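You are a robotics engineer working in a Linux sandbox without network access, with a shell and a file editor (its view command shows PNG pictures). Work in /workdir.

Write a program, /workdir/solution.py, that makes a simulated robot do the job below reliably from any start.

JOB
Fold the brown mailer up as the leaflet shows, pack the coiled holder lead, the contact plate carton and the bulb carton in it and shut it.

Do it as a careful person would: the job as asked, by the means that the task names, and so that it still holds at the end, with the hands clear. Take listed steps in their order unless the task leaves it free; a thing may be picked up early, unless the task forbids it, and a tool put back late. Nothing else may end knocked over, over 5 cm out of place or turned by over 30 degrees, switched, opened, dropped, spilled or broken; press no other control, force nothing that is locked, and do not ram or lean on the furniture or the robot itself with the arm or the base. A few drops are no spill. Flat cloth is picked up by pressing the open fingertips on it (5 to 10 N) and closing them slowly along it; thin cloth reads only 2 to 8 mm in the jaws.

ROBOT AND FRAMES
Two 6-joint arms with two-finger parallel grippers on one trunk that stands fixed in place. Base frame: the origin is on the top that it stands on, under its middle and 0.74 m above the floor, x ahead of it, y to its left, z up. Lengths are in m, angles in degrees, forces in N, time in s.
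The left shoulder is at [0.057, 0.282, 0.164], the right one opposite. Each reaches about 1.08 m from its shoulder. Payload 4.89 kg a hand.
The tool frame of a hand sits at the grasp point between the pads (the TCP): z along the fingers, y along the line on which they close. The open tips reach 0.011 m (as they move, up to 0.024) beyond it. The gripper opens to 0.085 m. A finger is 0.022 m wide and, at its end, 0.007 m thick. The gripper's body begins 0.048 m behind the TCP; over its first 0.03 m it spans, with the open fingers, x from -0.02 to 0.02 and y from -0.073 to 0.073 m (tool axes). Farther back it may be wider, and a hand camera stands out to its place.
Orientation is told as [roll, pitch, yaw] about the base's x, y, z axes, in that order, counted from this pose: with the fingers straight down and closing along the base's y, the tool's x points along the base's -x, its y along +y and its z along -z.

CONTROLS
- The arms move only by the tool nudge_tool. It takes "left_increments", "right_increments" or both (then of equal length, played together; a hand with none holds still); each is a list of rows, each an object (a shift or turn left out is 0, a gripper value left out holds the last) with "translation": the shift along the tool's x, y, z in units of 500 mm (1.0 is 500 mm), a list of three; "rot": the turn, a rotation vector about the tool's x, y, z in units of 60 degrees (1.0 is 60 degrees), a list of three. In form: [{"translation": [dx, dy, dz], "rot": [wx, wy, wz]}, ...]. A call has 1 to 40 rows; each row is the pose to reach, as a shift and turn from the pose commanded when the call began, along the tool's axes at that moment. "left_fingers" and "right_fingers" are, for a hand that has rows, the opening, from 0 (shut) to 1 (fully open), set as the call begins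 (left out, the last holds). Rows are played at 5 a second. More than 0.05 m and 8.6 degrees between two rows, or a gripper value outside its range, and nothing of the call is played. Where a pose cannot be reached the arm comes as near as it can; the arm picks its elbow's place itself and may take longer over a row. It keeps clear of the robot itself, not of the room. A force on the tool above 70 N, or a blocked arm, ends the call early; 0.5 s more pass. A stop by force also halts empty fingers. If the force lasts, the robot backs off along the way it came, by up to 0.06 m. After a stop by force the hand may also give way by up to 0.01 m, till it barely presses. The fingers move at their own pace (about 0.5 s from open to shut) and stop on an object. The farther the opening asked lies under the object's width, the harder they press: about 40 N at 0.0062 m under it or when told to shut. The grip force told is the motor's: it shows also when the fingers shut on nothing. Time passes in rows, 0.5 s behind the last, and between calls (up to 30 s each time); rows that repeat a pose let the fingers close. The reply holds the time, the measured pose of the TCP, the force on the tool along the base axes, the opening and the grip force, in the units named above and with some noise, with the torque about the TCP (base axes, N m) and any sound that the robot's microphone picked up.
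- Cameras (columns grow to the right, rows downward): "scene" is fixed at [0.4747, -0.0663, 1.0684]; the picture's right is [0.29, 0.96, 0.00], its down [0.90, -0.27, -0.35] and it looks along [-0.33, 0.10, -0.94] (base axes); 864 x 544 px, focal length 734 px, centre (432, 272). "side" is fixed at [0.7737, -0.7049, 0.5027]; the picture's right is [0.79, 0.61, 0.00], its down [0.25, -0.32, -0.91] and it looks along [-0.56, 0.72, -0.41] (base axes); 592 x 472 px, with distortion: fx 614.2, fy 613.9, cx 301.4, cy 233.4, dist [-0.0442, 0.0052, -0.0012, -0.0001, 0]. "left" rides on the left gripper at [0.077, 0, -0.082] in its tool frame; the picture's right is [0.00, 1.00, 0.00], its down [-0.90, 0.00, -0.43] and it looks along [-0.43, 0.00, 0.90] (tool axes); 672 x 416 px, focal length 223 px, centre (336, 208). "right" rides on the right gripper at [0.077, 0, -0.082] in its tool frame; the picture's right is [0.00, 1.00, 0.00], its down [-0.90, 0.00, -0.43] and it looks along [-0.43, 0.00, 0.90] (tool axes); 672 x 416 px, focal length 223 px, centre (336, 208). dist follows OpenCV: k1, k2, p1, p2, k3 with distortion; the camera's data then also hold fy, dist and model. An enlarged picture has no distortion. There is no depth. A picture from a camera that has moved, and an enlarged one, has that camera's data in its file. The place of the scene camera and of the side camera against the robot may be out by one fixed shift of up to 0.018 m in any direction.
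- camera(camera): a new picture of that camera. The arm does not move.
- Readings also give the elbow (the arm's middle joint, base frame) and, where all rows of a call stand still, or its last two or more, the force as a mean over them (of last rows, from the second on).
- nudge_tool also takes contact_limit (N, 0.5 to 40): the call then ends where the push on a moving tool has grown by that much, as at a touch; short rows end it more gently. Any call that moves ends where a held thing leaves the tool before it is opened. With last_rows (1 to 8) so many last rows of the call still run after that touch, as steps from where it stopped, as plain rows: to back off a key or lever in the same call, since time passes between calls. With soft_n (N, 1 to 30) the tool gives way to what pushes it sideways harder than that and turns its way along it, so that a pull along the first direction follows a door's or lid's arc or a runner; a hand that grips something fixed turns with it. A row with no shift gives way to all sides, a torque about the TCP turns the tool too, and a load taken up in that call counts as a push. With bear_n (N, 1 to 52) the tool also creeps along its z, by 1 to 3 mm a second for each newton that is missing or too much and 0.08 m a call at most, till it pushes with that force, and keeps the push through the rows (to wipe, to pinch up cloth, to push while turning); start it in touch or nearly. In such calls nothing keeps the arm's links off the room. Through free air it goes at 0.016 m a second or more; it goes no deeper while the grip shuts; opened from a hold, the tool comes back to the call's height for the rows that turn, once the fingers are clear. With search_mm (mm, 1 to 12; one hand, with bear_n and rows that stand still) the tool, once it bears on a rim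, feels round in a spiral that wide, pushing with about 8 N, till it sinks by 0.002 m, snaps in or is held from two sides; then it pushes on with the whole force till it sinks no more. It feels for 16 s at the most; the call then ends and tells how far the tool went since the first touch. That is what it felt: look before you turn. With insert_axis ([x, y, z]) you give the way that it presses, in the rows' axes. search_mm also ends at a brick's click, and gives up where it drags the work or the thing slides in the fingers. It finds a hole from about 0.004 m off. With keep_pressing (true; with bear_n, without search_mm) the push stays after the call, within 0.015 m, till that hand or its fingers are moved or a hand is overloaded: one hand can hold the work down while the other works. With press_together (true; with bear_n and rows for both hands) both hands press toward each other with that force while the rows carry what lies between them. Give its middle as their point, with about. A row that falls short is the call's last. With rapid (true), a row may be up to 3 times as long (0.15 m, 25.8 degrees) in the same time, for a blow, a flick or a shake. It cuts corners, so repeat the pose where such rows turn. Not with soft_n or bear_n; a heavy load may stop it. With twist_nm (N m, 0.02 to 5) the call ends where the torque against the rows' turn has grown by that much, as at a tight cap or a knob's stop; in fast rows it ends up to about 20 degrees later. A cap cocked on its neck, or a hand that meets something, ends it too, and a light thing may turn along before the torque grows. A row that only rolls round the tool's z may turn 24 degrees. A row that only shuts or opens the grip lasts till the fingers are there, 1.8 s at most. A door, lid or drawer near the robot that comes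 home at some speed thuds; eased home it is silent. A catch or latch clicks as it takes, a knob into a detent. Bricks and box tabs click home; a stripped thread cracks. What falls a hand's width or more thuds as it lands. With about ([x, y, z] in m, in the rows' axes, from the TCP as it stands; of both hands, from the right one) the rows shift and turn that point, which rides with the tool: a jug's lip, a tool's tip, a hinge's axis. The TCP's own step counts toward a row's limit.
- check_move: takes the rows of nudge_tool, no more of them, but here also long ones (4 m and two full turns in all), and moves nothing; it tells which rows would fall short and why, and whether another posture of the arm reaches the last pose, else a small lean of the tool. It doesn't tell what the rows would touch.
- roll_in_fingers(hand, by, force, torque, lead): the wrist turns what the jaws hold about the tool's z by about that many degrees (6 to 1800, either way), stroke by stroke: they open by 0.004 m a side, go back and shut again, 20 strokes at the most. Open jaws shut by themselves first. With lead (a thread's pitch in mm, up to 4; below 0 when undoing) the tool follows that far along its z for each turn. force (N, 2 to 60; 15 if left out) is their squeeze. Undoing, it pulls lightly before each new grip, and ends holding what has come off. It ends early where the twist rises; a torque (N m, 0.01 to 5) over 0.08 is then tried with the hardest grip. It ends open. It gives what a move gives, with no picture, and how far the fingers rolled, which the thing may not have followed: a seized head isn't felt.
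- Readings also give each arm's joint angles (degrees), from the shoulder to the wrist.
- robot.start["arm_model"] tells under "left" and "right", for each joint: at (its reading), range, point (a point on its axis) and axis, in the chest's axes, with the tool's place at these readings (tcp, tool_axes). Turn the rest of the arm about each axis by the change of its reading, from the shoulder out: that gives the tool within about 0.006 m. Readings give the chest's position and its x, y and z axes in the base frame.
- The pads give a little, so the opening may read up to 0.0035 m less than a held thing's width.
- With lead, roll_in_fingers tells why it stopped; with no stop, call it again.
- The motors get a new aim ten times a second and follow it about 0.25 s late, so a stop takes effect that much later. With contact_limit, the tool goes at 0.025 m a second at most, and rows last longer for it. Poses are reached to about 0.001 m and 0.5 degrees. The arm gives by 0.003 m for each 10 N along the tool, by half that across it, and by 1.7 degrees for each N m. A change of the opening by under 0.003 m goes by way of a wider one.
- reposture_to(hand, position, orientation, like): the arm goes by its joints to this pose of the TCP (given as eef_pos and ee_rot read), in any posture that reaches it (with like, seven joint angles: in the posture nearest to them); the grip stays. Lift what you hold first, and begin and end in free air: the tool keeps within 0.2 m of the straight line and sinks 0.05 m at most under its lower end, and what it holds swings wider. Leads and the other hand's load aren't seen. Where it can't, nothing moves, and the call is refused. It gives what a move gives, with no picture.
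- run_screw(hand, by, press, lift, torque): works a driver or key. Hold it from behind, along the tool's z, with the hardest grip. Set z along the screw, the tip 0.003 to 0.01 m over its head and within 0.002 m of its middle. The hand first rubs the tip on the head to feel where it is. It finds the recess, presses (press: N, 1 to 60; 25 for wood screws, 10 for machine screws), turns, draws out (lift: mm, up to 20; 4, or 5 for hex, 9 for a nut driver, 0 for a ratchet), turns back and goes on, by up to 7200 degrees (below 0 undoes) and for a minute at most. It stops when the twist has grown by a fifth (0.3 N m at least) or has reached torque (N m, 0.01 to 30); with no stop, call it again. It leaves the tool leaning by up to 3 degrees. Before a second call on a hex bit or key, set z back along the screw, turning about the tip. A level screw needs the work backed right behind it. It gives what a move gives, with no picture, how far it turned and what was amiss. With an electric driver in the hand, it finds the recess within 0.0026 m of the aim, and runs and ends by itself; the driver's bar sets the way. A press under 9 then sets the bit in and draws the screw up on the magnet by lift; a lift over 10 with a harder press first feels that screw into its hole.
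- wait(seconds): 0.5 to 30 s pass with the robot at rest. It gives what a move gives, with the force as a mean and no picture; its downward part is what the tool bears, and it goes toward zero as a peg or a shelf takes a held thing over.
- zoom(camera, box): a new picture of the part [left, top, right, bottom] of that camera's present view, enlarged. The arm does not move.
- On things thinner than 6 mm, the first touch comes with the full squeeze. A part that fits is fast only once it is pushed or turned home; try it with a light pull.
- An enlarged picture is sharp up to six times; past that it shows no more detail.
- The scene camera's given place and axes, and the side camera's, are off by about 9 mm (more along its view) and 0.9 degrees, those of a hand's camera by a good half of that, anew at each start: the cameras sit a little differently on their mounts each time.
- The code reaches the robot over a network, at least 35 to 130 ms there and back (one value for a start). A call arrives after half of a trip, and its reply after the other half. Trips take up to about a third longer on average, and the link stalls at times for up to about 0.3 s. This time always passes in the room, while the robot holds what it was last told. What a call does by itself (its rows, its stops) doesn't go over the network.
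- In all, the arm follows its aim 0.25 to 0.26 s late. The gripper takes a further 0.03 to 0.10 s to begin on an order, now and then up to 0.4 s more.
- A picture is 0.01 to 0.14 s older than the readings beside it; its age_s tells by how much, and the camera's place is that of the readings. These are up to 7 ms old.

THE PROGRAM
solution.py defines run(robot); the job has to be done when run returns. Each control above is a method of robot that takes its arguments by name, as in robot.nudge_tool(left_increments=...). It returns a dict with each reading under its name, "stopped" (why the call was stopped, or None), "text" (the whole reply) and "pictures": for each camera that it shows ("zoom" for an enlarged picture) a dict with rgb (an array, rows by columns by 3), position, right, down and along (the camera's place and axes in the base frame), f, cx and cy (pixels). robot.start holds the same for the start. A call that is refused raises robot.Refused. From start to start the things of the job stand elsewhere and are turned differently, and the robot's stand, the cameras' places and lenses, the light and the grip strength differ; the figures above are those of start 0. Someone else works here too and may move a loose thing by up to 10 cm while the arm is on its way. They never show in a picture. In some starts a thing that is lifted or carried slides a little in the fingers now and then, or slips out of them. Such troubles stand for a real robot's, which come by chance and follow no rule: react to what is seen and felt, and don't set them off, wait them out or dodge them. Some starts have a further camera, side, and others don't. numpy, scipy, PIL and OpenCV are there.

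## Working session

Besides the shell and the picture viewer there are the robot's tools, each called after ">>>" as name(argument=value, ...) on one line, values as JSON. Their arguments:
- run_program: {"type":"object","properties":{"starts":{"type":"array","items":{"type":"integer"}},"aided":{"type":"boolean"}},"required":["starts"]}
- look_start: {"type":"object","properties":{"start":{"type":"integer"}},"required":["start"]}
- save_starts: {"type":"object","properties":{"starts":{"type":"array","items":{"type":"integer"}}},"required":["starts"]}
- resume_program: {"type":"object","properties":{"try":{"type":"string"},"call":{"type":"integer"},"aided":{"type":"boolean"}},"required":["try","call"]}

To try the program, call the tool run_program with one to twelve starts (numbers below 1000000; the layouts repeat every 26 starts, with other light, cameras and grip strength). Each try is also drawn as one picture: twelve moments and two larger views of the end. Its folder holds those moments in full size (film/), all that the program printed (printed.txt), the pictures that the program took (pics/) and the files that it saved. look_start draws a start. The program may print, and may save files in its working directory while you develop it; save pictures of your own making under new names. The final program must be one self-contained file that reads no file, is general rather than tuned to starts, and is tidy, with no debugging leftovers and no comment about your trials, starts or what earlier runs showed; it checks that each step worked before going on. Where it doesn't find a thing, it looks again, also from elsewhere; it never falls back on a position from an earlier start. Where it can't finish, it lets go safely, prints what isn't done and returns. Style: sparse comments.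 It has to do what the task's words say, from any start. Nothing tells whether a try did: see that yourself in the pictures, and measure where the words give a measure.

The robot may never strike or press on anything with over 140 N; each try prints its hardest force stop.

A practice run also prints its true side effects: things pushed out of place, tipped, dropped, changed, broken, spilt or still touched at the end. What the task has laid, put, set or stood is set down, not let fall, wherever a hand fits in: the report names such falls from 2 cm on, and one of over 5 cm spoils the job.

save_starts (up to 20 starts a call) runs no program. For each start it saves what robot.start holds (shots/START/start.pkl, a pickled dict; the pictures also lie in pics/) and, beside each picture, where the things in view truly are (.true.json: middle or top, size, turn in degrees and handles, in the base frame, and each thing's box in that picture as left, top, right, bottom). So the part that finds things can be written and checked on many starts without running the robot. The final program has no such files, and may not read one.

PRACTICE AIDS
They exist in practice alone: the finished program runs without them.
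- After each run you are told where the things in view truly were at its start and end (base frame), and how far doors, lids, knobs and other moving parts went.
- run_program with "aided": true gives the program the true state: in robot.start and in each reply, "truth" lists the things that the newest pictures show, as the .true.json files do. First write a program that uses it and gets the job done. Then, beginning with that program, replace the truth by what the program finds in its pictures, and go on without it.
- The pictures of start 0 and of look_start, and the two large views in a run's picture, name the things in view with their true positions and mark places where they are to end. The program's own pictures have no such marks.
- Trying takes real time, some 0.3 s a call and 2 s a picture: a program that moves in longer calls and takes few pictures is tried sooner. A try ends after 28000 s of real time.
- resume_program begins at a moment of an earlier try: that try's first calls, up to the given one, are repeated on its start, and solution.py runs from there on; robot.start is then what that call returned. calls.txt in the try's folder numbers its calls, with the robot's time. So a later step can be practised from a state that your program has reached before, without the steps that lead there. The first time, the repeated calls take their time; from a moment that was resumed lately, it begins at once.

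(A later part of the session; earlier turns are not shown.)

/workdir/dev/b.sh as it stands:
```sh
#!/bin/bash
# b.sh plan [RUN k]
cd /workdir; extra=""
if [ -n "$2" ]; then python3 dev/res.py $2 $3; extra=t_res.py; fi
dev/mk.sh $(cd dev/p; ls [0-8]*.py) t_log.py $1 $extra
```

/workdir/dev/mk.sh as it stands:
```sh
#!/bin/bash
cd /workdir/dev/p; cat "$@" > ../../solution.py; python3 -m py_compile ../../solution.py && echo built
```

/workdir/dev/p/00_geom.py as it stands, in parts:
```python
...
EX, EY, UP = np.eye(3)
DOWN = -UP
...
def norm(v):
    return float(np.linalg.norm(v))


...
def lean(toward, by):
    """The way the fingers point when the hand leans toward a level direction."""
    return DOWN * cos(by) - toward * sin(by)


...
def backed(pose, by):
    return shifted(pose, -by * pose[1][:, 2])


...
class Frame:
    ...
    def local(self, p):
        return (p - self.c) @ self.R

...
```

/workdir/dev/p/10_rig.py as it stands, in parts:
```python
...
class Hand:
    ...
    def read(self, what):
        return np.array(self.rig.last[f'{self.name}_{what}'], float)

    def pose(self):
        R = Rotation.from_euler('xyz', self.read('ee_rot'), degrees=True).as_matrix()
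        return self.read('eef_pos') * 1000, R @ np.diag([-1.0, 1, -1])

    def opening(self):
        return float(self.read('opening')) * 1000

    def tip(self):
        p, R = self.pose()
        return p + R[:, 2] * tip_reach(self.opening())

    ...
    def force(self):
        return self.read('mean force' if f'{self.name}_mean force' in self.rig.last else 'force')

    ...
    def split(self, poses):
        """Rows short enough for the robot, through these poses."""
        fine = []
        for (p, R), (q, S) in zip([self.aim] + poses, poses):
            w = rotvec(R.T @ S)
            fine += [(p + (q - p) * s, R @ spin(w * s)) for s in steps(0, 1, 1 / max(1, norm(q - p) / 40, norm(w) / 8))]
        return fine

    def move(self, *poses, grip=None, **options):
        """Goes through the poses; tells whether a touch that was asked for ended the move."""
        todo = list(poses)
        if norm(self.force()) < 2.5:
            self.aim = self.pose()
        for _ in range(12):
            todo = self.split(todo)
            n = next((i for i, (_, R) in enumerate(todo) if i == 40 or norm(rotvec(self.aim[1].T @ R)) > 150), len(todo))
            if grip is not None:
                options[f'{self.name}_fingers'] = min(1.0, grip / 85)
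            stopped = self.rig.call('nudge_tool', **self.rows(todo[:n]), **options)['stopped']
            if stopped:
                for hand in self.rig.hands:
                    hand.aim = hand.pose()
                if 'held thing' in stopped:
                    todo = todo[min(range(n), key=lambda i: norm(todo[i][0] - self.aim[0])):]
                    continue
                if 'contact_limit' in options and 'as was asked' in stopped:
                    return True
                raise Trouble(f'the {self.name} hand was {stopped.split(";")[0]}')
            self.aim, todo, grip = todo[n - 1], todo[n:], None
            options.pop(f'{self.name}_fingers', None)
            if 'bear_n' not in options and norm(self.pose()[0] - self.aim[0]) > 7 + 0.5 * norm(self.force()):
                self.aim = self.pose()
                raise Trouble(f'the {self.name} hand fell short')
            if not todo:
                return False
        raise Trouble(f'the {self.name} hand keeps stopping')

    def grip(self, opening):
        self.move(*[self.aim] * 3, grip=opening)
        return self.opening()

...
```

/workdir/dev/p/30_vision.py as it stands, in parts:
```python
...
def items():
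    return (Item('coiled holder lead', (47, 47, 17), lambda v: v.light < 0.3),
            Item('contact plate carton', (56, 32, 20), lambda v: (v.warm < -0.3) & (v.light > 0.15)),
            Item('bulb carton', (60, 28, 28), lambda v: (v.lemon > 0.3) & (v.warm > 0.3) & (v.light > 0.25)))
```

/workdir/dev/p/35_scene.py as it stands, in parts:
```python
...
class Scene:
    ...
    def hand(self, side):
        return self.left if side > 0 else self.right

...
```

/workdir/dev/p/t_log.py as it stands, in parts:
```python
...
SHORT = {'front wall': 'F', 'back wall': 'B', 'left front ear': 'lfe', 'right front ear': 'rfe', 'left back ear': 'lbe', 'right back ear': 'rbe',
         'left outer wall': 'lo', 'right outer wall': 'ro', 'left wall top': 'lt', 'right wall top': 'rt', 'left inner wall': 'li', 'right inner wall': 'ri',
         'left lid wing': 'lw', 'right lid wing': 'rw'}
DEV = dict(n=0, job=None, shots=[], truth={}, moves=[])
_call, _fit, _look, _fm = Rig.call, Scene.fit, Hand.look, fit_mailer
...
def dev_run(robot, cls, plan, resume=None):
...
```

```bash
cd /workdir && sed 's/<lambda>\///; s/dev_run\///; s/  */ /g' runs/047_start18/moves.txt | cut -c1-260
```

```text
59 raise_back/approach r [-127.9 -143.2 101.5] F[ 0.7 0.1 -0.1] o29.6 | [0.217, -0.001, 0.002] F=86
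62 raise_back r [-126.6 -146. -0.2] F[-0.3 0.3 0.5] o29.6 | [0.217, -0.001, 0.002] F=86
64 raise_back r [ -86.8 -100.5 2.5] F[-0.3 -0.8 -0.4] o29.6 | [0.217, -0.001, 0.002] F=86
66 raise_back/pinch r [ -84.2 -100.7 1.6] F[-0.3 -0.4 0.2] o2.9 | [0.217, 0.0, 0.002] F=86
68 raise_back r [ -24.7 -103.1 26.6] F[-4.1 -0.9 11. ] o4.6 | [0.219, -0.002, 0.002] B=137 F=85 lbe=-2
70 raise_back r [ -22.7 -104. 25.3] F[-6.2 -3.4 22.3] o7.1 | [0.218, 0.0, 0.005] B=138 F=85 lbe=-3
72 raise_back r [ -21.8 -105.6 24.6] F[-4.5 -6.6 19.4] o5.8 | [0.219, -0.002, 0.01] B=142 F=85 lbe=-11 lo=2
74 raise_back r [ -50.4 -101.3 35.5] F[ 0.7 -0.4 3.9] o3.1 | [0.217, 0.002, 0.006] B=90 F=85 lbe=2
76 raise_back r [ -50.5 -101.8 34.8] F[-0.1 0.2 0.4] o24.8 | [0.217, 0.002, 0.002] B=84 F=85
78 raise_back r [ -51.4 -144.8 78.4] F[ 0.3 -0. -1.3] o24.8 | [0.217, 0.002, 0.002] B=84 F=85
80 rest/rise r [ -51.3 -144.5 84. ] F[ 0.9 -0.3 0.6] o24.8
81 raise_back/rest r [-272.6 -106.4 150.4] F[-0.2 0.1 -0.3] o85.1 | [0.217, 0.002, 0.002] B=84 F=85
85 hold/approach l [53.2 45.7 87.7] F[ 0.3 0.1 -0.4] o43.7
88 hold l [50.4 46.3 29.3] F[ 0.9 -0. -0.3] o43.7
89 hold l [51.4 44.6 25.3] F[-0.8 1.6 3. ] o2.8
90 hold/pinch l [51.6 44.5 25.3] F[-0.6 0.8 2.8] o2.8
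91 hold/slide l [76. 9.7 25.4] F[-0.8 0.6 3.2] o2.8
94 fold_ears/fold_ear l [52.2 45.9 25.4] F[0.6 1.1 6.2] o2.8 r [ 79.5 -180.8 45.4] F[ 0.4 0.5 -0.2] o0.0
95 fold_ears/fold_ear l [52.1 46. 25.4] F[-0.1 -0.7 3.1] o2.8 r [ 80.2 -103.8 19.3] F[ 0.7 -0.7 -1.2] o0.0
96 fold_ears/fold_ear l [52.2 45.9 25.4] F[-0.5 0.2 3. ] o2.8 r [ 34.7 -48.8 18.2] F[-1. 0.6 -0.3] o0.0
97 fold_ears/fold_ear l [52.2 45.9 25.4] F[0.8 0.5 3.6] o2.8
98 fold_ears/fold_ear r [ 26. -155.4 37.4] F[ 0.3 -0.4 -0.3] o0.0
99 fold_ears/fold_ear r [ -82.2 -179.5 46. ] F[ 0.5 -0.7 -0.5] o0.0
100 fold_ears/fold_ear l [52.1 45.8 25.4] F[1.2 0.2 7.1] o2.8 r [ -82.9 -106.9 18.8] F[ 0.1 0.3 -0.4] o0.0
101 fold_ears/fold_ear l [52.2 46. 25.4] F[-1.2 1. 3.2] o3.2 r [-37.5 -46.8 18.3] F[ 0.6 -0.5 0.6] o0.0
102 fold_ears/fold_ear l [52.3 46. 25.4] F[-0.6 0.4 3.6] o3.2
103 fold_ears/fold_ear l [52.5 45.9 25.4] F[0.4 0.1 3.4] o2.7 r [ -30.3 -153.9 36.9] F[ 0.1 -0.5 -0.2] o0.0
104 fold_ears/straighten_back l [52.5 45.9 25.3] F[1.1 0. 5.3] o2.7 r [ -83.2 -169.1 35.4] F[ 0.8 -0.2 0.5] o0.0 | [0.219, 0.01, 0.002] B=83 F=90 lbe=99 lfe=101 rbe=-6
106 close_side l [52.5 45.9 25.4] F[-0.1 0.6 5.9] o2.7 r [ 5.4 -232.3 70.3] F[-0.8 0.4 0.7] o42.2 | [0.219, 0.01, 0.002] B=81 F=90 lfe=101 rbe=-6
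108 close_side r [ 5.4 -171.5 -51.6] F[-0.1 -0.5 0.5] o42.2 | [0.219, 0.01, 0.002] B=81 F=90 lfe=101 rbe=-6
110 close_side l [52.5 46.2 25.4] F[1.6 3.4 4.3] o3.1 r [ 5.9 -69.6 55.2] F[-0.2 -1.6 1.8] o42.2 | [0.219, 0.01, 0.002] B=81 F=90 lbe=99 lfe=105 li=11 lo=91 lt=73
112 close_side l [52.4 45.6 25.3] F[ 0.1 -2.1 2.2] o2.9 r [ 5.3 -65.2 16.6] F[0.5 0.7 1.8] o42.4 | [0.219, 0.01, 0.002] B=81 F=90 lbe=95 lfe=100 li=65 lo=91 lt=78
114 close_side l [52.6 45.5 25.3] F[ 0.5 -0.6 3.7] o2.9 r [ 6.4 -70.2 15.1] F[-0.1 0.8 0.9] o30.3 | [0.22, 0.01, 0.002] B=81 F=90 lbe=89 lfe=93 li=76 lo=88 lt=79
116 close_side l [52.5 45.5 25.4] F[ 0.1 -1.5 3.4] o2.9 r [ 6. -74.3 16.1] F[ 0.2 1.6 -0.2] o22.9 | [0.22, 0.01, 0.002] B=81 F=90 lbe=89 lfe=91 li=86 lo=89 lt=78
118 close_side l [52.5 44.8 25.2] F[-0.6 -3.7 2.2] o2.9 r [ 5.9 -78.1 15.7] F[ 0.6 4.1 -0.5] o13.9 | [0.221, 0.01, 0.001] B=81 F=90 lbe=89 lfe=89 li=101 lo=89 lt=72
120 close_side r [ 5.9 -78. 15.7] F[-0.4 0.7 0.4] o14.5 | [0.22, 0.01, 0.001] B=81 F=90 lbe=89 lfe=89 li=101 lo=89 lt=72
122 close_side l [52.5 43.5 26.1] F[-0.6 -4. 1.1] o2.9 r [ 6.2 -79.7 18.3] F[ 1. 3.2 -1.2] o13.8 | [0.222, 0.009, 0.003] B=81 F=90 lbe=89 lfe=89 li=101 lo=89 lt=72
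124 close_side r [ 5.9 -80.7 18.7] F[ 0.5 1.6 -0.5] o9.2 | [0.221, 0.009, 0.003] B=81 F=90 lbe=90 lfe=90 li=110 lo=90 lt=70
126 close_side r [ 6.5 -80. 11.6] F[ 0.2 -0.4 -0.3] o9.4 | [0.22, 0.01, 0.002] B=82 F=90 lbe=90 lfe=90 li=109 lo=90 lt=71
128 close_side r [ 6.8 -80.1 6.6] F[-1. 1.2 4.5] o9.4 | [0.22, 0.01, 0.002] B=82 F=90 lbe=90 lfe=90 li=109 lo=90 lt=71
130 close_side r [ 6.9 -80. 6.7] F[ 0. 0. -0.] o14.1 | [0.22, 0.01, 0.002] B=82 F=90 lbe=90 lfe=90 li=108 lo=90 lt=71
132 close_side r [ 4.7 -79.4 17.3] F[-0.2 0.6 0.1] o14.1 | [0.22, 0.01, 0.002] B=82 F=90 lbe=90 lfe=90 li=108 lo=90 lt=71
134 close_side r [ 6. -79.9 18.6] F[-0.8 -1.7 0.2] o9.3 | [0.22, 0.01, 0.002] B=82 F=90 lbe=90 lfe=90 li=110 lo=90 lt=71
136 close_side l [53. 45.6 25.6] F[1. 2.5 1.5] o2.9 r [ 6.2 -79.3 16.6] F[-9.7 2. 31.7] o9.3 | [0.22, 0.011, 0.002] B=82 F=90 lbe=90 lfe=90 li=104 lo=90 lt=76
138 close_side r [ 6.1 -79.7 16.8] F[ 0.1 -0.1 0.2] o14.5 | [0.22, 0.01, 0.002] B=82 F=90 lbe=90 lfe=90 li=104 lo=90 lt=75
```

View /workdir/runs/047_start18/film.png

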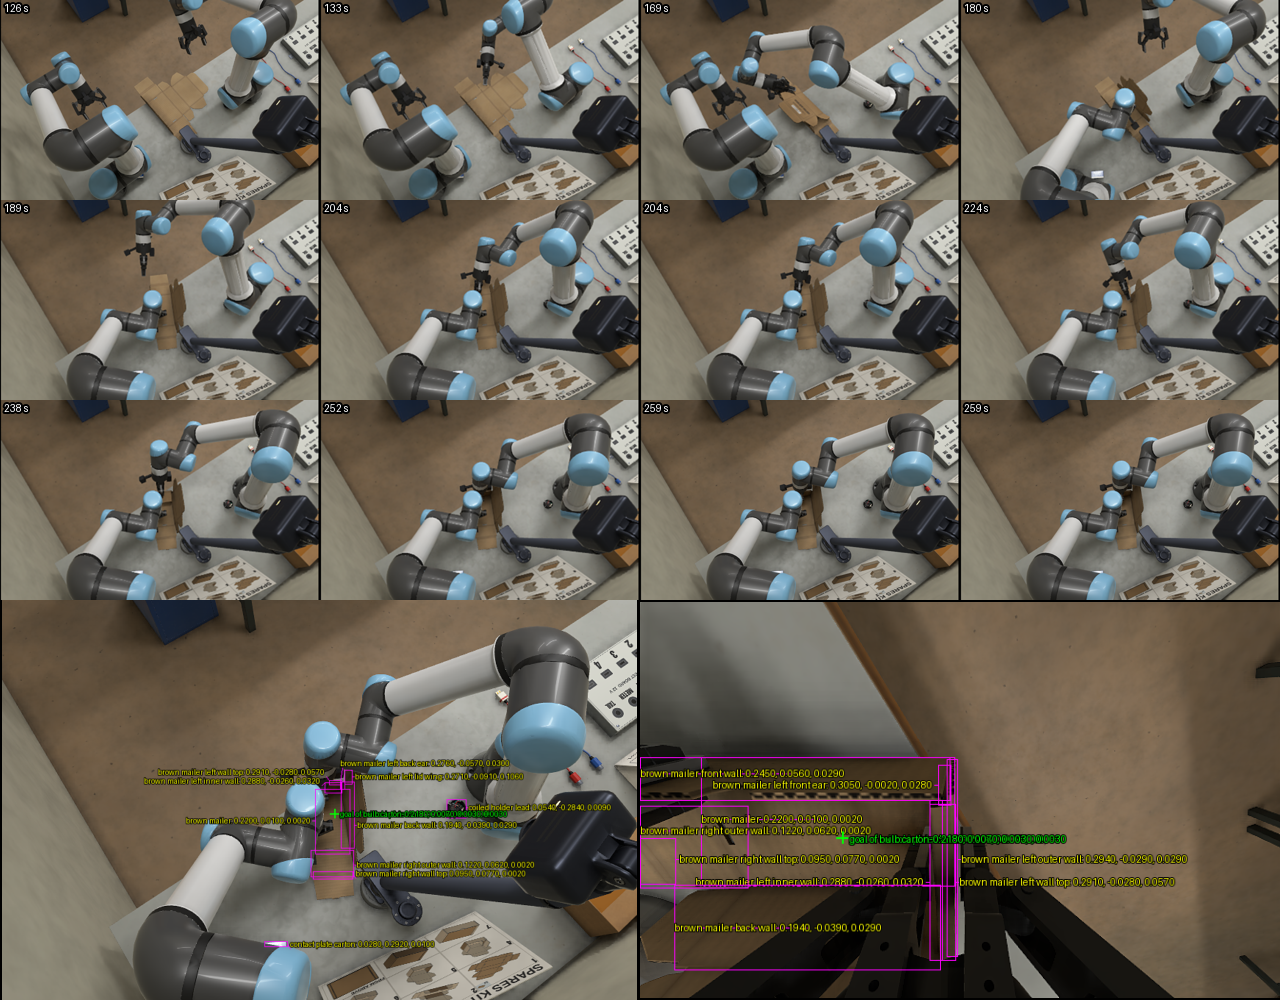

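```bash
cd /workdir && grep -n "def seat" -A28 dev/s2.py; grep -n "def side_wall" -A30 dev/s2.py; ls runs | tail -15; for r in 037 038 040; do echo ==== $r; cat runs/${r}_*/printed.txt | cut -c1-230 | grep -v "^$" | head -70; done
```

```text
49:def seat(b, A, s):
50-    def hand(z): return b.tip((6, s * 79.6, z), D, EX)
51-    for v in (9.3, 8.3, 7):
52-        b.go(A, *[hand(16)] * 4, grip=v / 1000); b.say('squeeze', [A]); b.state()
53-        b.go(A, *[hand(z) for z in (14, 12, 10, 8, 6, 5, 5)]); b.say('seat', [A]); b.state()
54-        if any('click' in l for l in b.heard): break
55-        b.grip(A, .013)
56-    b.heard.clear()
57-    b.grip(A, .02); b.go(A, hand(80))
58-
59-
60-def slide(b, h, c, psi):
61-    p, R = b.cmd[h]
62-    lp, lR = b.M.T @ (p - b.c), b.M.T @ R
63-    c0, p0 = b.c.copy(), math.degrees(math.atan2(b.M[1, 0], b.M[0, 0]))
64-    poses = []
65-    for s in np.linspace(0, 1, int(abs(psi - p0) / 4) + 6)[1:]:
66-        b.frame(list(c0[:2] + (vec(*c) - c0[:2]) * s), 90.0001 + p0 + (psi - p0) * s)
67-        poses.append((b.c + b.M @ lp, b.M @ lR))
68-    b.go(h, *poses); b.say('moved', [h])
69-
70-
71-def wing(b, A, s, w=36, last=13, z=100):
72-    X0 = -63
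73-    def hand(u, X, lam, off, w=w):
74-        y = vec(-cd(lam), -s * sd(lam), 0)
75-        return b.tip(vec(X0 + X, s * u, z) + off * y, vec(sd(lam), -s * cd(lam), 0), UP, reach(w))
76-    def rolled(t):
77-        d, give = np.interp(t, [45, 90], [37, 27]), np.interp(t, [-20, 0, 30, 60, 80], [0, 8, 12, 6, 0])
31:def side_wall(b, A, s, w=42, X=6):
32-    def P(u, z): return vec(X, s * u, z)
33-    def hand(corner, lam, off, w=w):
34-        """corner lies off mm from the tip's middle toward the inner finger"""
35-        y = P(cd(lam), -sd(lam)) - P(0, 0)
36-        return b.tip(corner + off * y, lean(0, 0) * cd(lam) - s * EY * sd(lam), EX, reach(w))
37-    def raised(a): return hand(P(82.9 + 92 * cd(a) + 1.5 * sd(a), 1.5 + 92 * sd(a) - 1.5 * cd(a)), np.interp(a, [50, 90], [90, 60]), w / 2 + 6.5)
38-    def rolled(f): return hand(P(79.3 + 32 * cd(f) + 1.5 * sd(f), 58 + 32 * sd(f) - 1.5 * cd(f)), np.interp(f, [90, 120, 150, 180], [60, 45, 30, 20]), w / 2 + np.interp(f, [140, 180], [6.5, 3]))
39-    p = raised(-14)
40-    o = b.M @ vec(0, s * .06, 0)
41-    b.go(A, *b.glide(A, (p[0] + o + UP * .12, p[1])), (p[0] + o, p[1]), p, grip=w / 1000)
42-    b.go(A, *[raised(a) for a in range(0, 91, 10)], *[rolled(f) for f in range(100, 181, 10)])
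43-    b.go(A, hand(P(86.5, 35), 10, -w / 2), hand(P(86.5, 25), 5, -w / 2), hand(P(86.5, 16), 3, -w / 2)); b.say('down'); b.state('down')
44-    for v in (30, 22, 14):
45-        b.go(A, *[hand(P(85.5, 16), 0, -v / 2, v)] * 3, grip=v / 1000)
46-    seat(b, A, s)
47-
48-
49-def seat(b, A, s):
50-    def hand(z): return b.tip((6, s * 79.6, z), D, EX)
51-    for v in (9.3, 8.3, 7):
52-        b.go(A, *[hand(16)] * 4, grip=v / 1000); b.say('squeeze', [A]); b.state()
53-        b.go(A, *[hand(z) for z in (14, 12, 10, 8, 6, 5, 5)]); b.say('seat', [A]); b.state()
54-        if any('click' in l for l in b.heard): break
55-        b.grip(A, .013)
56-    b.heard.clear()
57-    b.grip(A, .02); b.go(A, hand(80))
58-
59-
60-def slide(b, h, c, psi):
61-    p, R = b.cmd[h]
038_start8
039_start8
040_start8
041_start8
042_start8
043_start13
043_start17
043_start18
043_start3
043_start4
043_start9
044_start18
045_start18
046_start18
047_start18
==== 037
[1] start [0.289, 0.0, 0.002] 150.0 0 li=57.1 lo=90.0 lt=85.9 lfe=97.6 lbe=93.8 F=89.6 rfe=-7.1 B=82.6 lw=1.4
[2] loc [0.289, 0.0, 0.002] 150.0 0 li=57.1 lo=90.0 lt=85.9 lfe=97.6 lbe=93.7 F=89.6 rfe=-7.1 B=82.7 lw=1.4
    at 0.2894 -0.0004 59.9
w14 [  6.9 -78.9  13.9] [-2.7 -0.6  5.3] 12.4 4.1 [] [89.6, 70.6, 105.6]
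w9.5 [  6.7 -80.   14.1] [ 2.2 -2.3  2.5] 9.3 4.4 [] [89.9, 71.4, 108.7]
z10 [  6.9 -80.1  11.5] [-0.9 -0.6  6.5] 9.5 5.0 [] [89.7, 79.4, 101.0]
   STOP stopped in row 3 (right hand): the held thing left the tool; the commanded pose is now the measured 
z6 [  6.5 -79.9   7.8] [ 0.3 -0.7 -1.2] 9.5 4.5 ['heard: click', 'stopped in row 3 (right hand): the held thing left the tool; the commanded pose is now the measured one'] [89.6, 80.8, 99.6]
z4 [  6.8 -79.9   7.5] [ 1.9 -0.4  5. ] 9.4 4.8 [] [89.8, 80.8, 99.6]
z22 [  5.6 -81.7  19.9] [ 1.1 -3.5 -8. ] 10.8 6.7 [] [89.6, 80.7, 99.6]
w6.5 [  5.5 -81.9  20.3] [ 0.  -3.4 -3.1] 10.0 22.9 [] [89.6, 80.7, 99.7]
z18 [  6.3 -81.2  17. ] [-0.1 -2.2 -1.2] 9.8 22.7 [] [89.6, 80.8, 99.6]
z14 [  6.5 -80.6  14.5] [ 0.7 -1.2 -0.3] 9.8 22.0 [] [89.6, 81.0, 99.5]
z10 [  7.  -80.   11.7] [-1.3 -2.1  1.8] 9.1 21.4 [] [89.7, 81.1, 99.3]
z6 [  7.1 -79.7   9.5] [0.4 1.3 6.8] 9.1 21.6 [] [90.0, 81.2, 99.3]
z30 [  5.7 -79.6  30.7] [-0.3  0.1  0.9] 12.4 0.1 [] [89.5, 80.6, 98.6]
shut [  5.6 -80.   30.4] [-0.7 -0.5 -0.1] 9.6 42.7 [] [89.6, 82.0, 98.5]
z25 [  5.8 -80.   27.3] [-0.  -0.9  3.9] 9.6 42.2 [] [90.0, 82.3, 98.2]
z20 [  6.5 -80.3  26.6] [-2.9  0.9 12.6] 9.6 42.8 [] [90.0, 82.4, 98.1]
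z15 [  6.7 -80.3  26.5] [-6.4  1.7 25.8] 9.6 42.7 [] [90.1, 82.5, 98.0]
z12 [  6.9 -80.5  26.5] [-5.9  3.2 32.6] 9.6 42.6 [] [90.0, 82.6, 97.9]
Traceback (most recent call last):
  File "solution.py", line 555, in run
    b.grip(A, .03, 3); txt('open')
    ~~~~~~^^^^^^^^^^^
  File "solution.py", line 178, in grip
    return self.go(h, *[self.cmd[h]] * n, grip=w)
           ~~~~~~~^^^^^^^^^^^^^^^^^^^^^^^^^^^^^^^
  File "solution.py", line 164, in go
    return self.play({h: list(poses)}, None if grip is None else {h: grip}, **kw)
           ~~~~~~~~~^^^^^^^^^^^^^^^^^^^^^^^^^^^^^^^^^^^^^^^^^^^^^^^^^^^^^^^^^^^^^
  File "solution.py", line 154, in play
    raise RuntimeError(f'{h} short by {miss:.3f} ' + r['text'].split('truth')[0][:400])
RuntimeError: right short by 0.015 time_s: 242.1
left_eef_pos: [0.2762, 0.0676, 0.0513]
left_ee_rot: [-0.5, -0.1, -30.1]
left_force: [0.8, -0.8, 1.3]
left_mean force: [0.45, 0.14, 1.58]
left_moment: [0.04, -0.01, 0.01]
left_opening: 0.0029
left_grip_force: 37.4
left_joint angles: [39.3, 4.3, 0.0, 134.5, 138.9, 89.6, 9.2]
left_elbow: [0.0802, 0.3929, 0.5902]
right_eef_pos: [0.3619, -0.0354, 0.0514]
right_ee_rot: [0.2, 1.0, -119.8]
r
==== 038
[1] start [0.289, 0.0, 0.002] 150.0 0 li=57.1 lo=90.0 lt=85.9 lfe=97.6 lbe=93.7 F=89.6 rfe=-7.1 B=82.6 lw=1.4
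[2] loc [0.289, 0.0, 0.002] 150.0 0 li=57.1 lo=89.9 lt=85.9 lfe=97.5 lbe=93.6 F=89.6 rfe=-7.1 B=82.7 lw=1.4
    at 0.2894 -0.0004 59.9
[6] squeeze  r [  6.9 -80.   16.4] F[-0.9 -1.1  7. ] o9.0
[7]  [0.289, 0.0, 0.002] 150.0 0 li=109.9 lo=90.1 lt=70.2 lfe=89.6 lbe=89.6 F=89.7 rfe=-7.1 lw=1.4 B=83.2
    heard: click
   STOP stopped in row 6 (right hand): the held thing left the tool; the comma
[9] seat  r [  5.8 -80.1   5.8] F[ 0.3 -1.8  2.3] o9.1
[10]  [0.29, 0.0, 0.002] 150.0 0 li=98.6 lo=89.6 lfe=89.5 lt=81.7 lbe=89.4 F=89.6 rfe=-7.1 B=83.2 lw=1.4 rbe=-6.6
Traceback (most recent call last):
  File "solution.py", line 550, in run
    slide(b, 'right', (.29, 0), -60)
    ~~~~~^^^^^^^^^^^^^^^^^^^^^^^^^^^
  File "solution.py", line 538, in slide
    b.go(h, *poses); b.say('moved', [h])
    ~~~~^^^^^^^^^^^
  File "solution.py", line 170, in go
    return self.play({h: list(poses)}, None if grip is None else {h: grip}, **kw)
           ~~~~~~~~~^^^^^^^^^^^^^^^^^^^^^^^^^^^^^^^^^^^^^^^^^^^^^^^^^^^^^^^^^^^^^
  File "solution.py", line 157, in play
    raise RuntimeError(f'{h} short by {miss:.3f} ' + r['text'].split('truth')[0][:400])
RuntimeError: right short by 0.121 time_s: 229.3
left_eef_pos: [0.451, 0.25, 0.2188]
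left_ee_rot: [-0.4, -0.3, -30.1]
left_force: [0.7, -0.7, 0.1]
left_moment: [-0.01, 0.01, 0.01]
left_opening: 0.03
left_grip_force: 0.1
left_joint angles: [4.9, -9.3, 0.0, 117.5, 108.3, 89.5, -25.2]
left_elbow: [-0.0092, 0.4222, 0.5845]
right_eef_pos: [0.3449, -0.0595, 0.0483]
right_ee_rot: [-0.1, 0.1, -140.7]
right_force: [-1.2, 1.1, 0.6]
right_mom
==== 040
[1] start [0.29, 0.0, 0.002] 28.0 0 rbe=-6.6 rfe=-7.0 lid=1.1 B=82.3 F=89.8 lw=92.1
[2] loc [0.29, 0.0, 0.002] 28.0 0 rbe=-6.6 rfe=-7.0 lid=1.1 B=82.3 F=89.8 lw=92.1
    at 0.2899 -0.0 -61.8
[5] pinch  r [ 53.  -43.   27.9] F[ 1.4 -1.1 10. ] o2.9
[6] loc [0.291, -0.001, 0.002] 28.0 0 lfe=89.6 F=90.5 lt=81.0 li=98.2 lo=89.6 lbe=89.8 lw=92.1 B=82.3 rfe=-7.0
    at 0.2914 -0.001 -61.88
[10] ear [0.291, -0.001, 0.002] 28.0 0 rbe=166.6 lfe=89.5 F=90.1 lt=80.9 li=98.2 lo=89.6 B=82.4 rw=-3.7 rfe=-7.0
[14] rest [0.291, 0.0, 0.002] 28.0 0 lfe=89.5 F=90.0 lt=80.9 li=98.2 lo=89.6 rbe=99.2 rw=-1.3 rfe=-7.0
[17] ear [0.291, 0.0, 0.002] 28.0 0 rfe=171.3 lfe=89.5 F=90.0 lt=80.9 li=98.2 rbe=99.2 lo=89.6 B=82.4
[21] rest [0.291, -0.001, 0.002] 28.0 0 lfe=89.5 F=90.0 lt=80.9 li=98.2 lo=89.5 rfe=101.4 rbe=99.2 lw=92.1
[24] down  l [ 4.9 66.2 14. ] F[-0.6 -0.6  2.2] o41.9 r [ 50.8 -44.1  27.9] F[-0.  -1.1  9.7] o2.8
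[25] down [0.291, 0.0, 0.002] 28.0 0 ri=57.2 ro=90.5 rt=85.6 rfe=99.1 rbe=95.1 lfe=89.5 F=90.0 lt=80.9 li=98.2 lo=89.5 B=82.7
   STOP stopped in row 3 (left hand): the held thing left the tool; the comman
[30] squeeze  l [ 6.  79.6 15.9] F[-0.6  0.2  1.3] o9.0
[31]  [0.291, -0.001, 0.002] 28.0 0 ri=110.4 ro=90.0 rt=69.6 rfe=89.5 rbe=89.5 lfe=89.4 F=90.0 lt=80.9 li=98.2 lo=89.5 rw=-1.3
    heard: click
[32] seat  l [ 6.8 79.8 10.7] F[-1.3 -1.8 14.4] o9.0 heard: click
[33]  [0.291, -0.001, 0.002] 28.0 0 ri=99.9 ro=89.7 rfe=89.5 rt=80.5 rbe=89.4 lfe=89.4 F=90.1 lt=80.9 li=98.2 lo=89.5 B=82.8
[38] w30  l [-55.   92.5 100.6] F[-1.5  0.9  0.9] o35.5
[39]  [0.291, -0.001, 0.003] 28.0 1 rw=17.2 lfe=89.5 F=91.0 lt=80.9 li=98.2 lo=89.6 rt=79.9 rbe=89.5 lw=92.1 ro=89.6 ri=99.2
[40] w60  l [-50.5  82.4 100. ] F[-2.3  3.1  1. ] o36.0
[41]  [0.29, -0.001, 0.003] 28.0 2 rw=40.1 lfe=89.5 F=91.4 lt=80.9 li=98.2 lo=89.6 rt=79.9 rbe=89.5 ro=89.6 ri=99.2 lw=92.1
[42] w90  l [-55.8  70.2  99.8] F[1.4 4.3 0.5] o36.0
[43]  [0.288, -0.001, 0.003] 29.0 1 rw=68.7 lfe=89.5 F=91.3 lt=80.9 li=98.2 lo=89.6 rt=79.9 rbe=89.5 ro=89.6 ri=99.2 lid=1.8
[44] in  l [-48.8  20.1  99.9] F[ 0.9 -0.  -0.3] o36.0
[45]  [0.29, 0.0, 0.002] 29.0 0 rw=151.7 lid=-2.1 lfe=89.5 F=90.0 lt=80.8 li=98.4 lo=89.6 rt=79.8 rbe=89.5 B=90.5 ri=99.4
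[48] shut  l [-58.8  22.1  99.8] F[-0.3  0.1 -0.3] o11.0
[49]  [0.291, 0.0, 0.002] 28.0 0 rw=171.1 lfe=89.5 F=89.9 lt=80.8 li=98.4 lo=89.5 rt=79.8 rbe=89.4 B=84.4
[52] rest [0.291, -0.001, 0.002] 28.0 0 lfe=89.5 F=90.1 lt=80.8 li=98.4 lo=89.6 rw=92.7 rt=79.8 rbe=89.8 lw=91.9 B=82.2 ro=89.6
[53] rest [0.291, -0.001, 0.002] 28.0 0 lfe=89.5 F=90.1 lt=80.8 li=98.4 lo=89.6 rw=92.7 rt=79.8 rbe=89.8 lw=91.9 B=82.2 ro=89.6
[55] moved  r [ 50.9 -44.2  28. ] F[ 0.6 -0.2  2.9] o3.1
[59] loc [0.279, 0.0, 0.002] 90.0 0 lt=80.8 rt=79.7 lfe=89.5 lo=89.6 ro=89.6 lw=91.9 rw=92.6 li=98.4 ri=99.4 rbe=89.8 F=90.2
    at 0.2792 -0.0003 0.05
```

```bash
cd /workdir
cat dev/res.py; cat dev/p/t_res.py | cut -c1-300; sed -n 118,126p runs/047_start18/calls.txt | cut -c1-160; grep -c . runs/047_start18/calls.txt
cat > dev/p/t_seat.py <<'EOF'


def truth(j, cam='side'):
    T = {t['name']: t for t in _call(j.rig, 'camera', camera=cam).get('truth', [])}; DEV['n'] += 1
    m = T.get('brown mailer', {})
    return f"{m.get('centre', '')} " + ' '.join(f"{SHORT.get(k[13:], k[13:])}={t['now']:.1f}" for k, t in sorted(T.items()) if 'now' in t and abs(t['now']) > 1.5)


def plan(j):
    for k in range(5): yield 'skip', None
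    def seat():
        side = -1; hand = j.right
        def at(up, out=79.6): return j.pose((6, side * out, up), DOWN, EX)
        def say(tag): print(tag, j.box.local(hand.tip()), hand.force() @ j.box.R, f"o{hand.opening():.2f} g{hand.read('grip_force'):.1f}", ' '.join(w for w in truth(j).split() if w[:2] in ('lt', 'li', 'lo', 'B=')))
        for sq in (9.6, 8.8, 8.0, 7.0):
            hand.grip(14); hand.move(at(24), at(24)); hand.grip(sq); say(f'sq {sq}')
            for z in (22, 19, 15, 10, 5):
                try: hand.move(*[at(z)] * 3)
                except Trouble as e: print(e)
                say(f'   z{z}')
    yield 'seat', seat


def run(robot):
    dev_run(robot, Folder, plan, globals().get('RESUME'))
EOF
dev/b.sh t_seat.py 047 5
```

```text
import pickle,glob,sys
run=sorted(glob.glob('/workdir/runs/%s*'%sys.argv[1]))[0]
S=pickle.load(open(run+'/dev.pkl','rb'))['states']; s=S[int(sys.argv[2])]
import json,numpy as np
s['model']=json.loads(json.dumps(s['model'],default=lambda a:a.tolist()))
open('/workdir/dev/p/t_res.py','w').write('\nRESUME = '+repr(s)+'\n')
print('resume',run.split('/')[-1],'call',s['n'])

RESUME = {'box': [216.1699756622602, -1.00915066117948, 95.0599158060995], 'angles': {'front': 86.92555711391151}, 'edge': 299.5, 'mount': [[4.076139032006746, -2.1357622753395815, 2.864784276734388, 0.24943082687927637, -0.36085306467084965, -0.005547260881548578], [6.6188481026691885, 0.7131605562
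118 243.1 s nudge_tool
119 243.2 s camera
120 244.3 s nudge_tool
121 244.4 s camera
122 245.3 s nudge_tool
123 245.4 s camera
124 246.7 s nudge_tool
125 246.8 s camera
126 248.3 s nudge_tool
141
resume 047_start18 call 105
built
```

>>> resume_program(try="047_start18", call=120, aided=true)

```text
start 18: the program ran to its end; ended at 256 s after 17 calls; force stops 0; side effects: kit box front is still touched; picture: runs/048_start18/film.png
truly, at the start (base frame, m): brown mailer middle [0.15, 0.033, 0.002], turned 121.0 degrees; coiled holder lead middle [0.054, -0.284, 0.009], turned -71.0 degrees; brown mailer inside top [0.147, 0.031, 0.003], turned 121.0 degrees; contact plate carton middle [0.028, 0.292, 0.01], turned -122.0 degrees; bulb carton middle [0.224, 0.384, 0.014], turned -107.0 degrees; brown mailer left front ear middle [0.269, -0.016, 0.002], turned to -0.0 degrees (shut 90.0, open 0.0); brown mailer front wall middle [0.218, 0.073, 0.002], turned to 0.0 degrees (shut 90.0, open 0.0); brown mailer left outer wall middle [0.206, -0.063, 0.002], turned to -0.0 degrees (shut 90.0, open 0.0); brown mailer left wall top middle [0.222, -0.089, 0.002], turned to -0.0 degrees (shut 90.0, open 0.0); brown mailer left inner wall middle [0.237, -0.115, 0.002], turned to -0.0 degrees (shut 90.0, open 0.0); brown mailer right front ear middle [0.165, 0.16, 0.002], turned to -0.0 degrees (shut 90.0, open 0.0); brown mailer left back ear middle [0.135, -0.095, 0.002], turned to 0.0 degrees (shut 90.0, open 0.0); brown mailer right outer wall middle [0.094, 0.128, 0.002], turned to -0.0 degrees (shut 90.0, open 0.0)
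truly, at the end (base frame, m): brown mailer middle [0.22, 0.01, 0.002], turned 152.0 degrees; coiled holder lead middle [0.054, -0.284, 0.009], turned -71.0 degrees; brown mailer inside top [0.218, 0.006, 0.003], turned 152.0 degrees; contact plate carton middle [0.028, 0.292, 0.01], turned -122.0 degrees; bulb carton middle [0.224, 0.384, 0.014], turned -107.0 degrees; brown mailer left inner wall middle [0.288, -0.026, 0.031], turned to 102.6 degrees (shut 90.0, open 0.0); brown mailer left outer wall middle [0.294, -0.029, 0.029], turned to 89.6 degrees (shut 90.0, open 0.0); brown mailer left wall top middle [0.291, -0.028, 0.057], turned to 76.5 degrees (shut 90.0, open 0.0); brown mailer left front ear middle [0.305, -0.002, 0.028], turned to 89.5 degrees (shut 90.0, open 0.0); brown mailer left back ear middle [0.276, -0.057, 0.03], turned to 89.4 degrees (shut 90.0, open 0.0); brown mailer front wall middle [0.245, 0.055, 0.029], turned to 89.6 degrees (shut 90.0, open 0.0); brown mailer right front ear middle [0.154, 0.104, 0.028], turned to -0.9 degrees (shut 90.0, open 0.0); brown mailer right outer wall middle [0.122, 0.062, 0.002], turned to 0.7 degrees (shut 90.0, open 0.0); brown mailer left lid wing middle [0.271, -0.091, 0.106], turned to 1.2 degrees (shut 90.0, open 0.0); brown mailer back wall middle [0.194, -0.039, 0.029], turned to 82.3 degrees (shut 90.0, open 0.0); brown mailer right wall top middle [0.095, 0.076, 0.002], turned to -0.2 degrees (shut 90.0, open 0.0)
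truly, parts that move: brown mailer left front ear turns from 90 (shut) to 0 (open) degrees: -0 at the start, -1.1 to 168.8 on the way, 89.5 at the end; brown mailer front wall turns from 90 (shut) to 0 (open) degrees: 0 at the start, 0 to 89.9 on the way, 89.6 at the end; brown mailer left outer wall turns from 90 (shut) to 0 (open) degrees: -0 at the start, -0.5 to 91 on the way, 89.6 at the end; brown mailer left wall top turns from 90 (shut) to 0 (open) degrees: -0 at the start, -0.9 to 78.6 on the way, 76.5 at the end; brown mailer left inner wall turns from 90 (shut) to 0 (open) degrees: -0 at the start, -0.4 to 110.5 on the way, 102.6 at the end; brown mailer right front ear turns from 90 (shut) to 0 (open) degrees: -0 at the start, -1 to -0 on the way, -0.9 at the end; brown mailer left back ear turns from 90 (shut) to 0 (open) degrees: 0 at the start, -10.6 to 166.3 on the way, 89.4 at the end; brown mailer right outer wall turns from 90 (shut) to 0 (open) degrees: -0 at the start, -0 to 0.7 on the way, 0.7 at the end
== 5 seat at call 105
sq 9.6 [  6.3 -80.4  24.1] [-0.8  0.2  0. ] o9.70 g14.4 B=81.4 li=110.5 lo=90.0 lt=69.5
   z22 [  5.1 -79.5  23. ] [-0.2 -2.   0.1] o9.10 g14.3 B=81.4 li=110.4 lo=90.0 lt=69.6
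   z19 [  6.2 -80.   22.7] [-5.7 -0.6 11.5] o9.70 g14.9 B=81.5 li=110.3 lo=90.0 lt=69.8
   z15 [  6.3 -80.   22.2] [-5.4  0.4 20.7] o9.70 g15.0 B=81.6 li=107.8 lo=90.0 lt=72.4
   z10 [  7.4 -80.1  17.9] [-5.7 -1.5 23.1] o9.70 g15.4 B=81.9 li=104.9 lo=90.0 lt=75.4
   z5 [  8.2 -80.2  14. ] [-3.   1.1 23.2] o9.70 g15.4 B=82.1 li=103.0 lo=90.0 lt=77.4
Traceback (most recent call last):
  File "solution.py", line 960, in dev_run
    step()
    ~~~~^^
  File "solution.py", line 983, in seat
    hand.grip(14); hand.move(at(24), at(24)); hand.grip(sq); say(f'sq {sq}')
    ~~~~~~~~~^^^^
  File "solution.py", line 257, in grip
    self.move(*[self.aim] * 3, grip=opening)
    ~~~~~~~~~^^^^^^^^^^^^^^^^^^^^^^^^^^^^^^^
  File "solution.py", line 251, in move
    raise Trouble(f'the {self.name} hand fell short')
<run_path>.Trouble: the right hand fell short
```

```bash
cd /workdir && python3 - <<'EOF'
import re
p='dev/p/10_rig.py'; s=open(p).read()
s=s.replace("""            if 'bear_n' not in options and norm(self.pose()[0] - self.aim[0]) > 7 + 0.5 * norm(self.force()):
                self.aim = self.pose()
                raise""","""            if moving and norm(self.pose()[0] - self.aim[0]) > 7 + 0.5 * norm(self.force()):
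                self.aim = self.pose()
                raise""")
s=s.replace("""        todo = list(poses)
        if norm(self.force()) < 2.5:""","""        todo, moving = list(poses), poses[-1] is not self.aim
        if norm(self.force()) < 2.5:""")
open(p,'w').write(s)
EOF
cat > dev/p/t_seat.py <<'EOF'


def truth(j, cam='side'):
    T = {t['name']: t for t in _call(j.rig, 'camera', camera=cam).get('truth', [])}; DEV['n'] += 1
    m = T.get('brown mailer', {})
    return f"{m.get('centre', '')} " + ' '.join(f"{SHORT.get(k[13:], k[13:])}={t['now']:.1f}" for k, t in sorted(T.items()) if 'now' in t and abs(t['now']) > 1.5)


def plan(j):
    for k in range(5): yield 'skip', None
    def seat():
        side = -1; hand = j.right
        def at(up, tilt=42, x=-22, out=79.6): return j.pose((x, side * out, up), lean(EX, tilt), EX)
        def say(tag): print(tag, j.box.local(hand.tip()), hand.force() @ j.box.R, f"o{hand.opening():.2f} g{hand.read('grip_force'):.1f}", 'L', j.left.force() @ j.box.R, ' '.join(w for w in truth(j).split() if w[:2] in ('lt', 'li', 'lo', 'B=') or w[0] in '[0'))
        hand.move(at(26, 0, 6), at(28, 20, -8), at(28), at(28)); say('leaned')
        hand.grip(11); say('11')
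        for z in (24, 21, 18, 15, 12, 9, 6):
            hand.move(*[at(z)] * 3)
            say(f'   z{z}')
            if j.rig.clicks or hand.force()[2] > 40: break
        hand.move(at(26), at(26)); say('up')
        hand.grip(20); hand.move(backed(at(26), 70)); say('out')
    yield 'seat', seat


def run(robot):
    dev_run(robot, Folder, plan, globals().get('RESUME'))
EOF
dev/b.sh t_seat.py 047 5
```

```text
resume 047_start18 call 105
built
```

>>> resume_program(try="047_start18", call=120, aided=true)

```text
start 18: the program ran to its end; ended at 259 s after 23 calls; force stops 0; side effects: kit box front is still touched; kit box left inner is still touched; picture: runs/049_start18/film.png
truly, at the start (base frame, m): brown mailer middle [0.15, 0.033, 0.002], turned 121.0 degrees; coiled holder lead middle [0.054, -0.284, 0.009], turned -71.0 degrees; brown mailer inside top [0.147, 0.031, 0.003], turned 121.0 degrees; contact plate carton middle [0.028, 0.292, 0.01], turned -122.0 degrees; bulb carton middle [0.224, 0.384, 0.014], turned -107.0 degrees; brown mailer left front ear middle [0.269, -0.016, 0.002], turned to -0.0 degrees (shut 90.0, open 0.0); brown mailer front wall middle [0.218, 0.073, 0.002], turned to 0.0 degrees (shut 90.0, open 0.0); brown mailer left outer wall middle [0.206, -0.063, 0.002], turned to -0.0 degrees (shut 90.0, open 0.0); brown mailer left wall top middle [0.222, -0.089, 0.002], turned to -0.0 degrees (shut 90.0, open 0.0); brown mailer left inner wall middle [0.237, -0.115, 0.002], turned to -0.0 degrees (shut 90.0, open 0.0); brown mailer right front ear middle [0.165, 0.16, 0.002], turned to -0.0 degrees (shut 90.0, open 0.0); brown mailer left back ear middle [0.135, -0.095, 0.002], turned to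 0.0 degrees (shut 90.0, open 0.0); brown mailer right outer wall middle [0.094, 0.128, 0.002], turned to -0.0 degrees (shut 90.0, open 0.0)
truly, at the end (base frame, m): brown mailer middle [0.22, 0.01, 0.002], turned 152.0 degrees; coiled holder lead middle [0.054, -0.284, 0.009], turned -71.0 degrees; brown mailer inside top [0.219, 0.006, 0.003], turned 152.0 degrees; contact plate carton middle [0.028, 0.292, 0.01], turned -122.0 degrees; brown mailer front wall middle [0.245, 0.055, 0.029], turned to 89.5 degrees (shut 90.0, open 0.0); brown mailer left inner wall middle [0.301, -0.033, 0.062], turned to 64.3 degrees (shut 90.0, open 0.0); brown mailer right front ear middle [0.154, 0.104, 0.028], turned to -0.9 degrees (shut 90.0, open 0.0); brown mailer left front ear middle [0.305, -0.002, 0.028], turned to 89.4 degrees (shut 90.0, open 0.0); brown mailer left wall top middle [0.323, -0.045, 0.049], turned to 42.5 degrees (shut 90.0, open 0.0); brown mailer left outer wall middle [0.309, -0.037, 0.024], turned to 52.2 degrees (shut 90.0, open 0.0); brown mailer right outer wall middle [0.122, 0.062, 0.002], turned to 0.8 degrees (shut 90.0, open 0.0); brown mailer left back ear middle [0.276, -0.058, 0.031], turned to 88.4 degrees (shut 90.0, open 0.0); brown mailer left lid wing middle [0.269, -0.095, 0.106], turned to 1.2 degrees (shut 90.0, open 0.0); brown mailer back wall middle [0.194, -0.04, 0.029], turned to 80.1 degrees (shut 90.0, open 0.0); brown mailer right wall top middle [0.095, 0.076, 0.002], turned to -0.1 degrees (shut 90.0, open 0.0); brown mailer right back ear middle [0.103, 0.006, 0.027], turned to -5.9 degrees (shut 90.0, open 0.0)
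truly, parts that move: brown mailer left front ear turns from 90 (shut) to 0 (open) degrees: -0 at the start, -0 to 89.5 on the way, 89.4 at the end; brown mailer front wall turns from 90 (shut) to 0 (open) degrees: 0 at the start, 0 to 91.4 on the way, 89.5 at the end; brown mailer left outer wall turns from 90 (shut) to 0 (open) degrees: -0 at the start, -0 to 89.8 on the way, 52.2 at the end; brown mailer left wall top turns from 90 (shut) to 0 (open) degrees: -0 at the start, -0 to 72.4 on the way, 42.5 at the end; brown mailer left inner wall turns from 90 (shut) to 0 (open) degrees: -0 at the start, -0 to 108 on the way, 64.3 at the end; brown mailer right front ear turns from 90 (shut) to 0 (open) degrees: -0 at the start, -0.9 to -0 on the way, -0.9 at the end; brown mailer left back ear turns from 90 (shut) to 0 (open) degrees: 0 at the start, 0 to 89.8 on the way, 88.4 at the end; brown mailer right outer wall turns from 90 (shut) to 0 (open) degrees: -0 at the start, -0 to 0.8 on the way, 0.8 at the end
== 5 seat at call 105
leaned [-21.6 -80.9  29. ] [0.5 2.  0.3] o14.20 g0.2 L [-1.2 -1.8 -0.4] [0.22, 0.009, 0.001] B=81.3 li=107.4 lo=89.7 lt=69.9
11 [-22.2 -79.8  27.9] [0.6 1.3 0.2] o11.10 g0.3 L [-0.4 -1.2  0.4] [0.22, 0.01, 0.001] B=81.3 li=107.6 lo=89.8 lt=69.9
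   z24 [-22.  -79.6  23.9] [-0.1  0.6  1.5] o11.10 g0.8 L [ 0.1 -0.7  0.2] [0.22, 0.01, 0.001] B=81.3 li=107.4 lo=89.8 lt=70.2
   z21 [-22.  -79.6  20.7] [-0.1  0.   2. ] o11.10 g0.9 L [-0.1 -0.7  0.1] [0.22, 0.01, 0.001] B=81.3 li=107.6 lo=89.8 lt=70.2
   z18 [-21.9 -79.5  18.4] [0.2 0.3 1.5] o11.10 g1.1 L [ 0.2 -0.2  0.1] [0.22, 0.01, 0.001] B=81.3 li=107.7 lo=89.8 lt=70.1
   z15 [-22.5 -79.5  15.2] [0.4 0.1 1.6] o11.10 g0.4 L [ 0.2 -0.2  0.1] [0.22, 0.01, 0.001] B=81.3 li=108.0 lo=89.8 lt=70.1
   z12 [-22.2 -79.1  13.7] [-1.7 -1.2  7.9] o11.90 g1.8 L [ 0.9 -0.2  0.3] [0.22, 0.01, 0.001] B=81.4 li=107.2 lo=89.8 lt=70.5
   z9 [-21.6 -79.1  12.9] [-3.9  0.2 14.7] o11.90 g1.3 L [0.7 0.4 0.2] [0.22, 0.01, 0.002] B=81.4 li=107.2 lo=89.8 lt=70.5
   z6 [-21.1 -79.1  11.8] [-6.7 -2.8 23. ] o11.90 g1.5 L [0.4 0.5 0.7] [0.22, 0.01, 0.002] B=81.4 li=107.2 lo=89.8 lt=70.5
up [-21.6 -78.8  24.5] [-0.3 -1.6 -3.3] o11.90 g2.1 L [0.8 2.3 2.4] [0.22, 0.009, 0.005] B=81.4 li=107.5 lo=89.8 lt=69.7
out [ 23.4 -80.5  79.8] [ 0.2 -0.4  0.6] o20.20 g0.0 L [-0.9  0.1  2.3] [0.22, 0.01, 0.002] B=80.1 li=64.4 lo=52.3 lt=42.5
```

```bash
cd /workdir && ls runs/049_start18/pics | grep png | tr '\n' ' '; cat dev/mont.py | head -30; python3 - <<'EOF'
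import cv2,glob
fs=sorted(glob.glob('/workdir/runs/049_start18/pics/*side.png'))
im=cv2.imread(fs[-3]); print(fs[-3], im.shape)
cv2.imwrite('/tmp/a.png', cv2.resize(im,None,fx=2,fy=2,interpolation=cv2.INTER_CUBIC))
EOF
```

```text
148_side.png 150_side.png 152_side.png 154_side.png 156_side.png 158_side.png 160_side.png 162_side.png 165_side.png 167_side.png 170_side.png import cv2,numpy as np,glob,sys,os
# mont.py run pattern cols width [first last]
run=sorted(glob.glob('/workdir/runs/*'))[-1] if sys.argv[1]=='-' else sorted(glob.glob('/workdir/runs/%s*'%sys.argv[1]))[0]
f=[]
for pat in sys.argv[2].split(','):
    f+=glob.glob(run+'/'+(pat if '/' in pat else 'pics/*'+pat+'*')+'.png')
f=[x for x in sorted(f) if not os.path.basename(x).startswith('000')]
cols=int(sys.argv[3]); w=int(sys.argv[4])
if len(sys.argv)>5: f=f[int(sys.argv[5]):int(sys.argv[6]) if len(sys.argv)>6 else None]
im=[]
for x in f:
    i=cv2.imread(x); i=cv2.resize(i,(w,int(i.shape[0]*w/i.shape[1])),interpolation=cv2.INTER_AREA)
    cv2.putText(i,os.path.basename(x)[:-4],(4,16),0,.55,(0,255,255),2); im.append(i)
h=max(i.shape[0] for i in im)
im=[np.vstack([i,np.zeros((h-i.shape[0],w,3),'u1')]) for i in im]
while len(im)%cols: im.append(im[0]*0)
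cv2.imwrite('/tmp/a.png',np.vstack([np.hstack(im[r:r+cols]) for r in range(0,len(im),cols)]))
print(run,len(f))
/workdir/runs/049_start18/pics/165_side.png (472, 592, 3)
```

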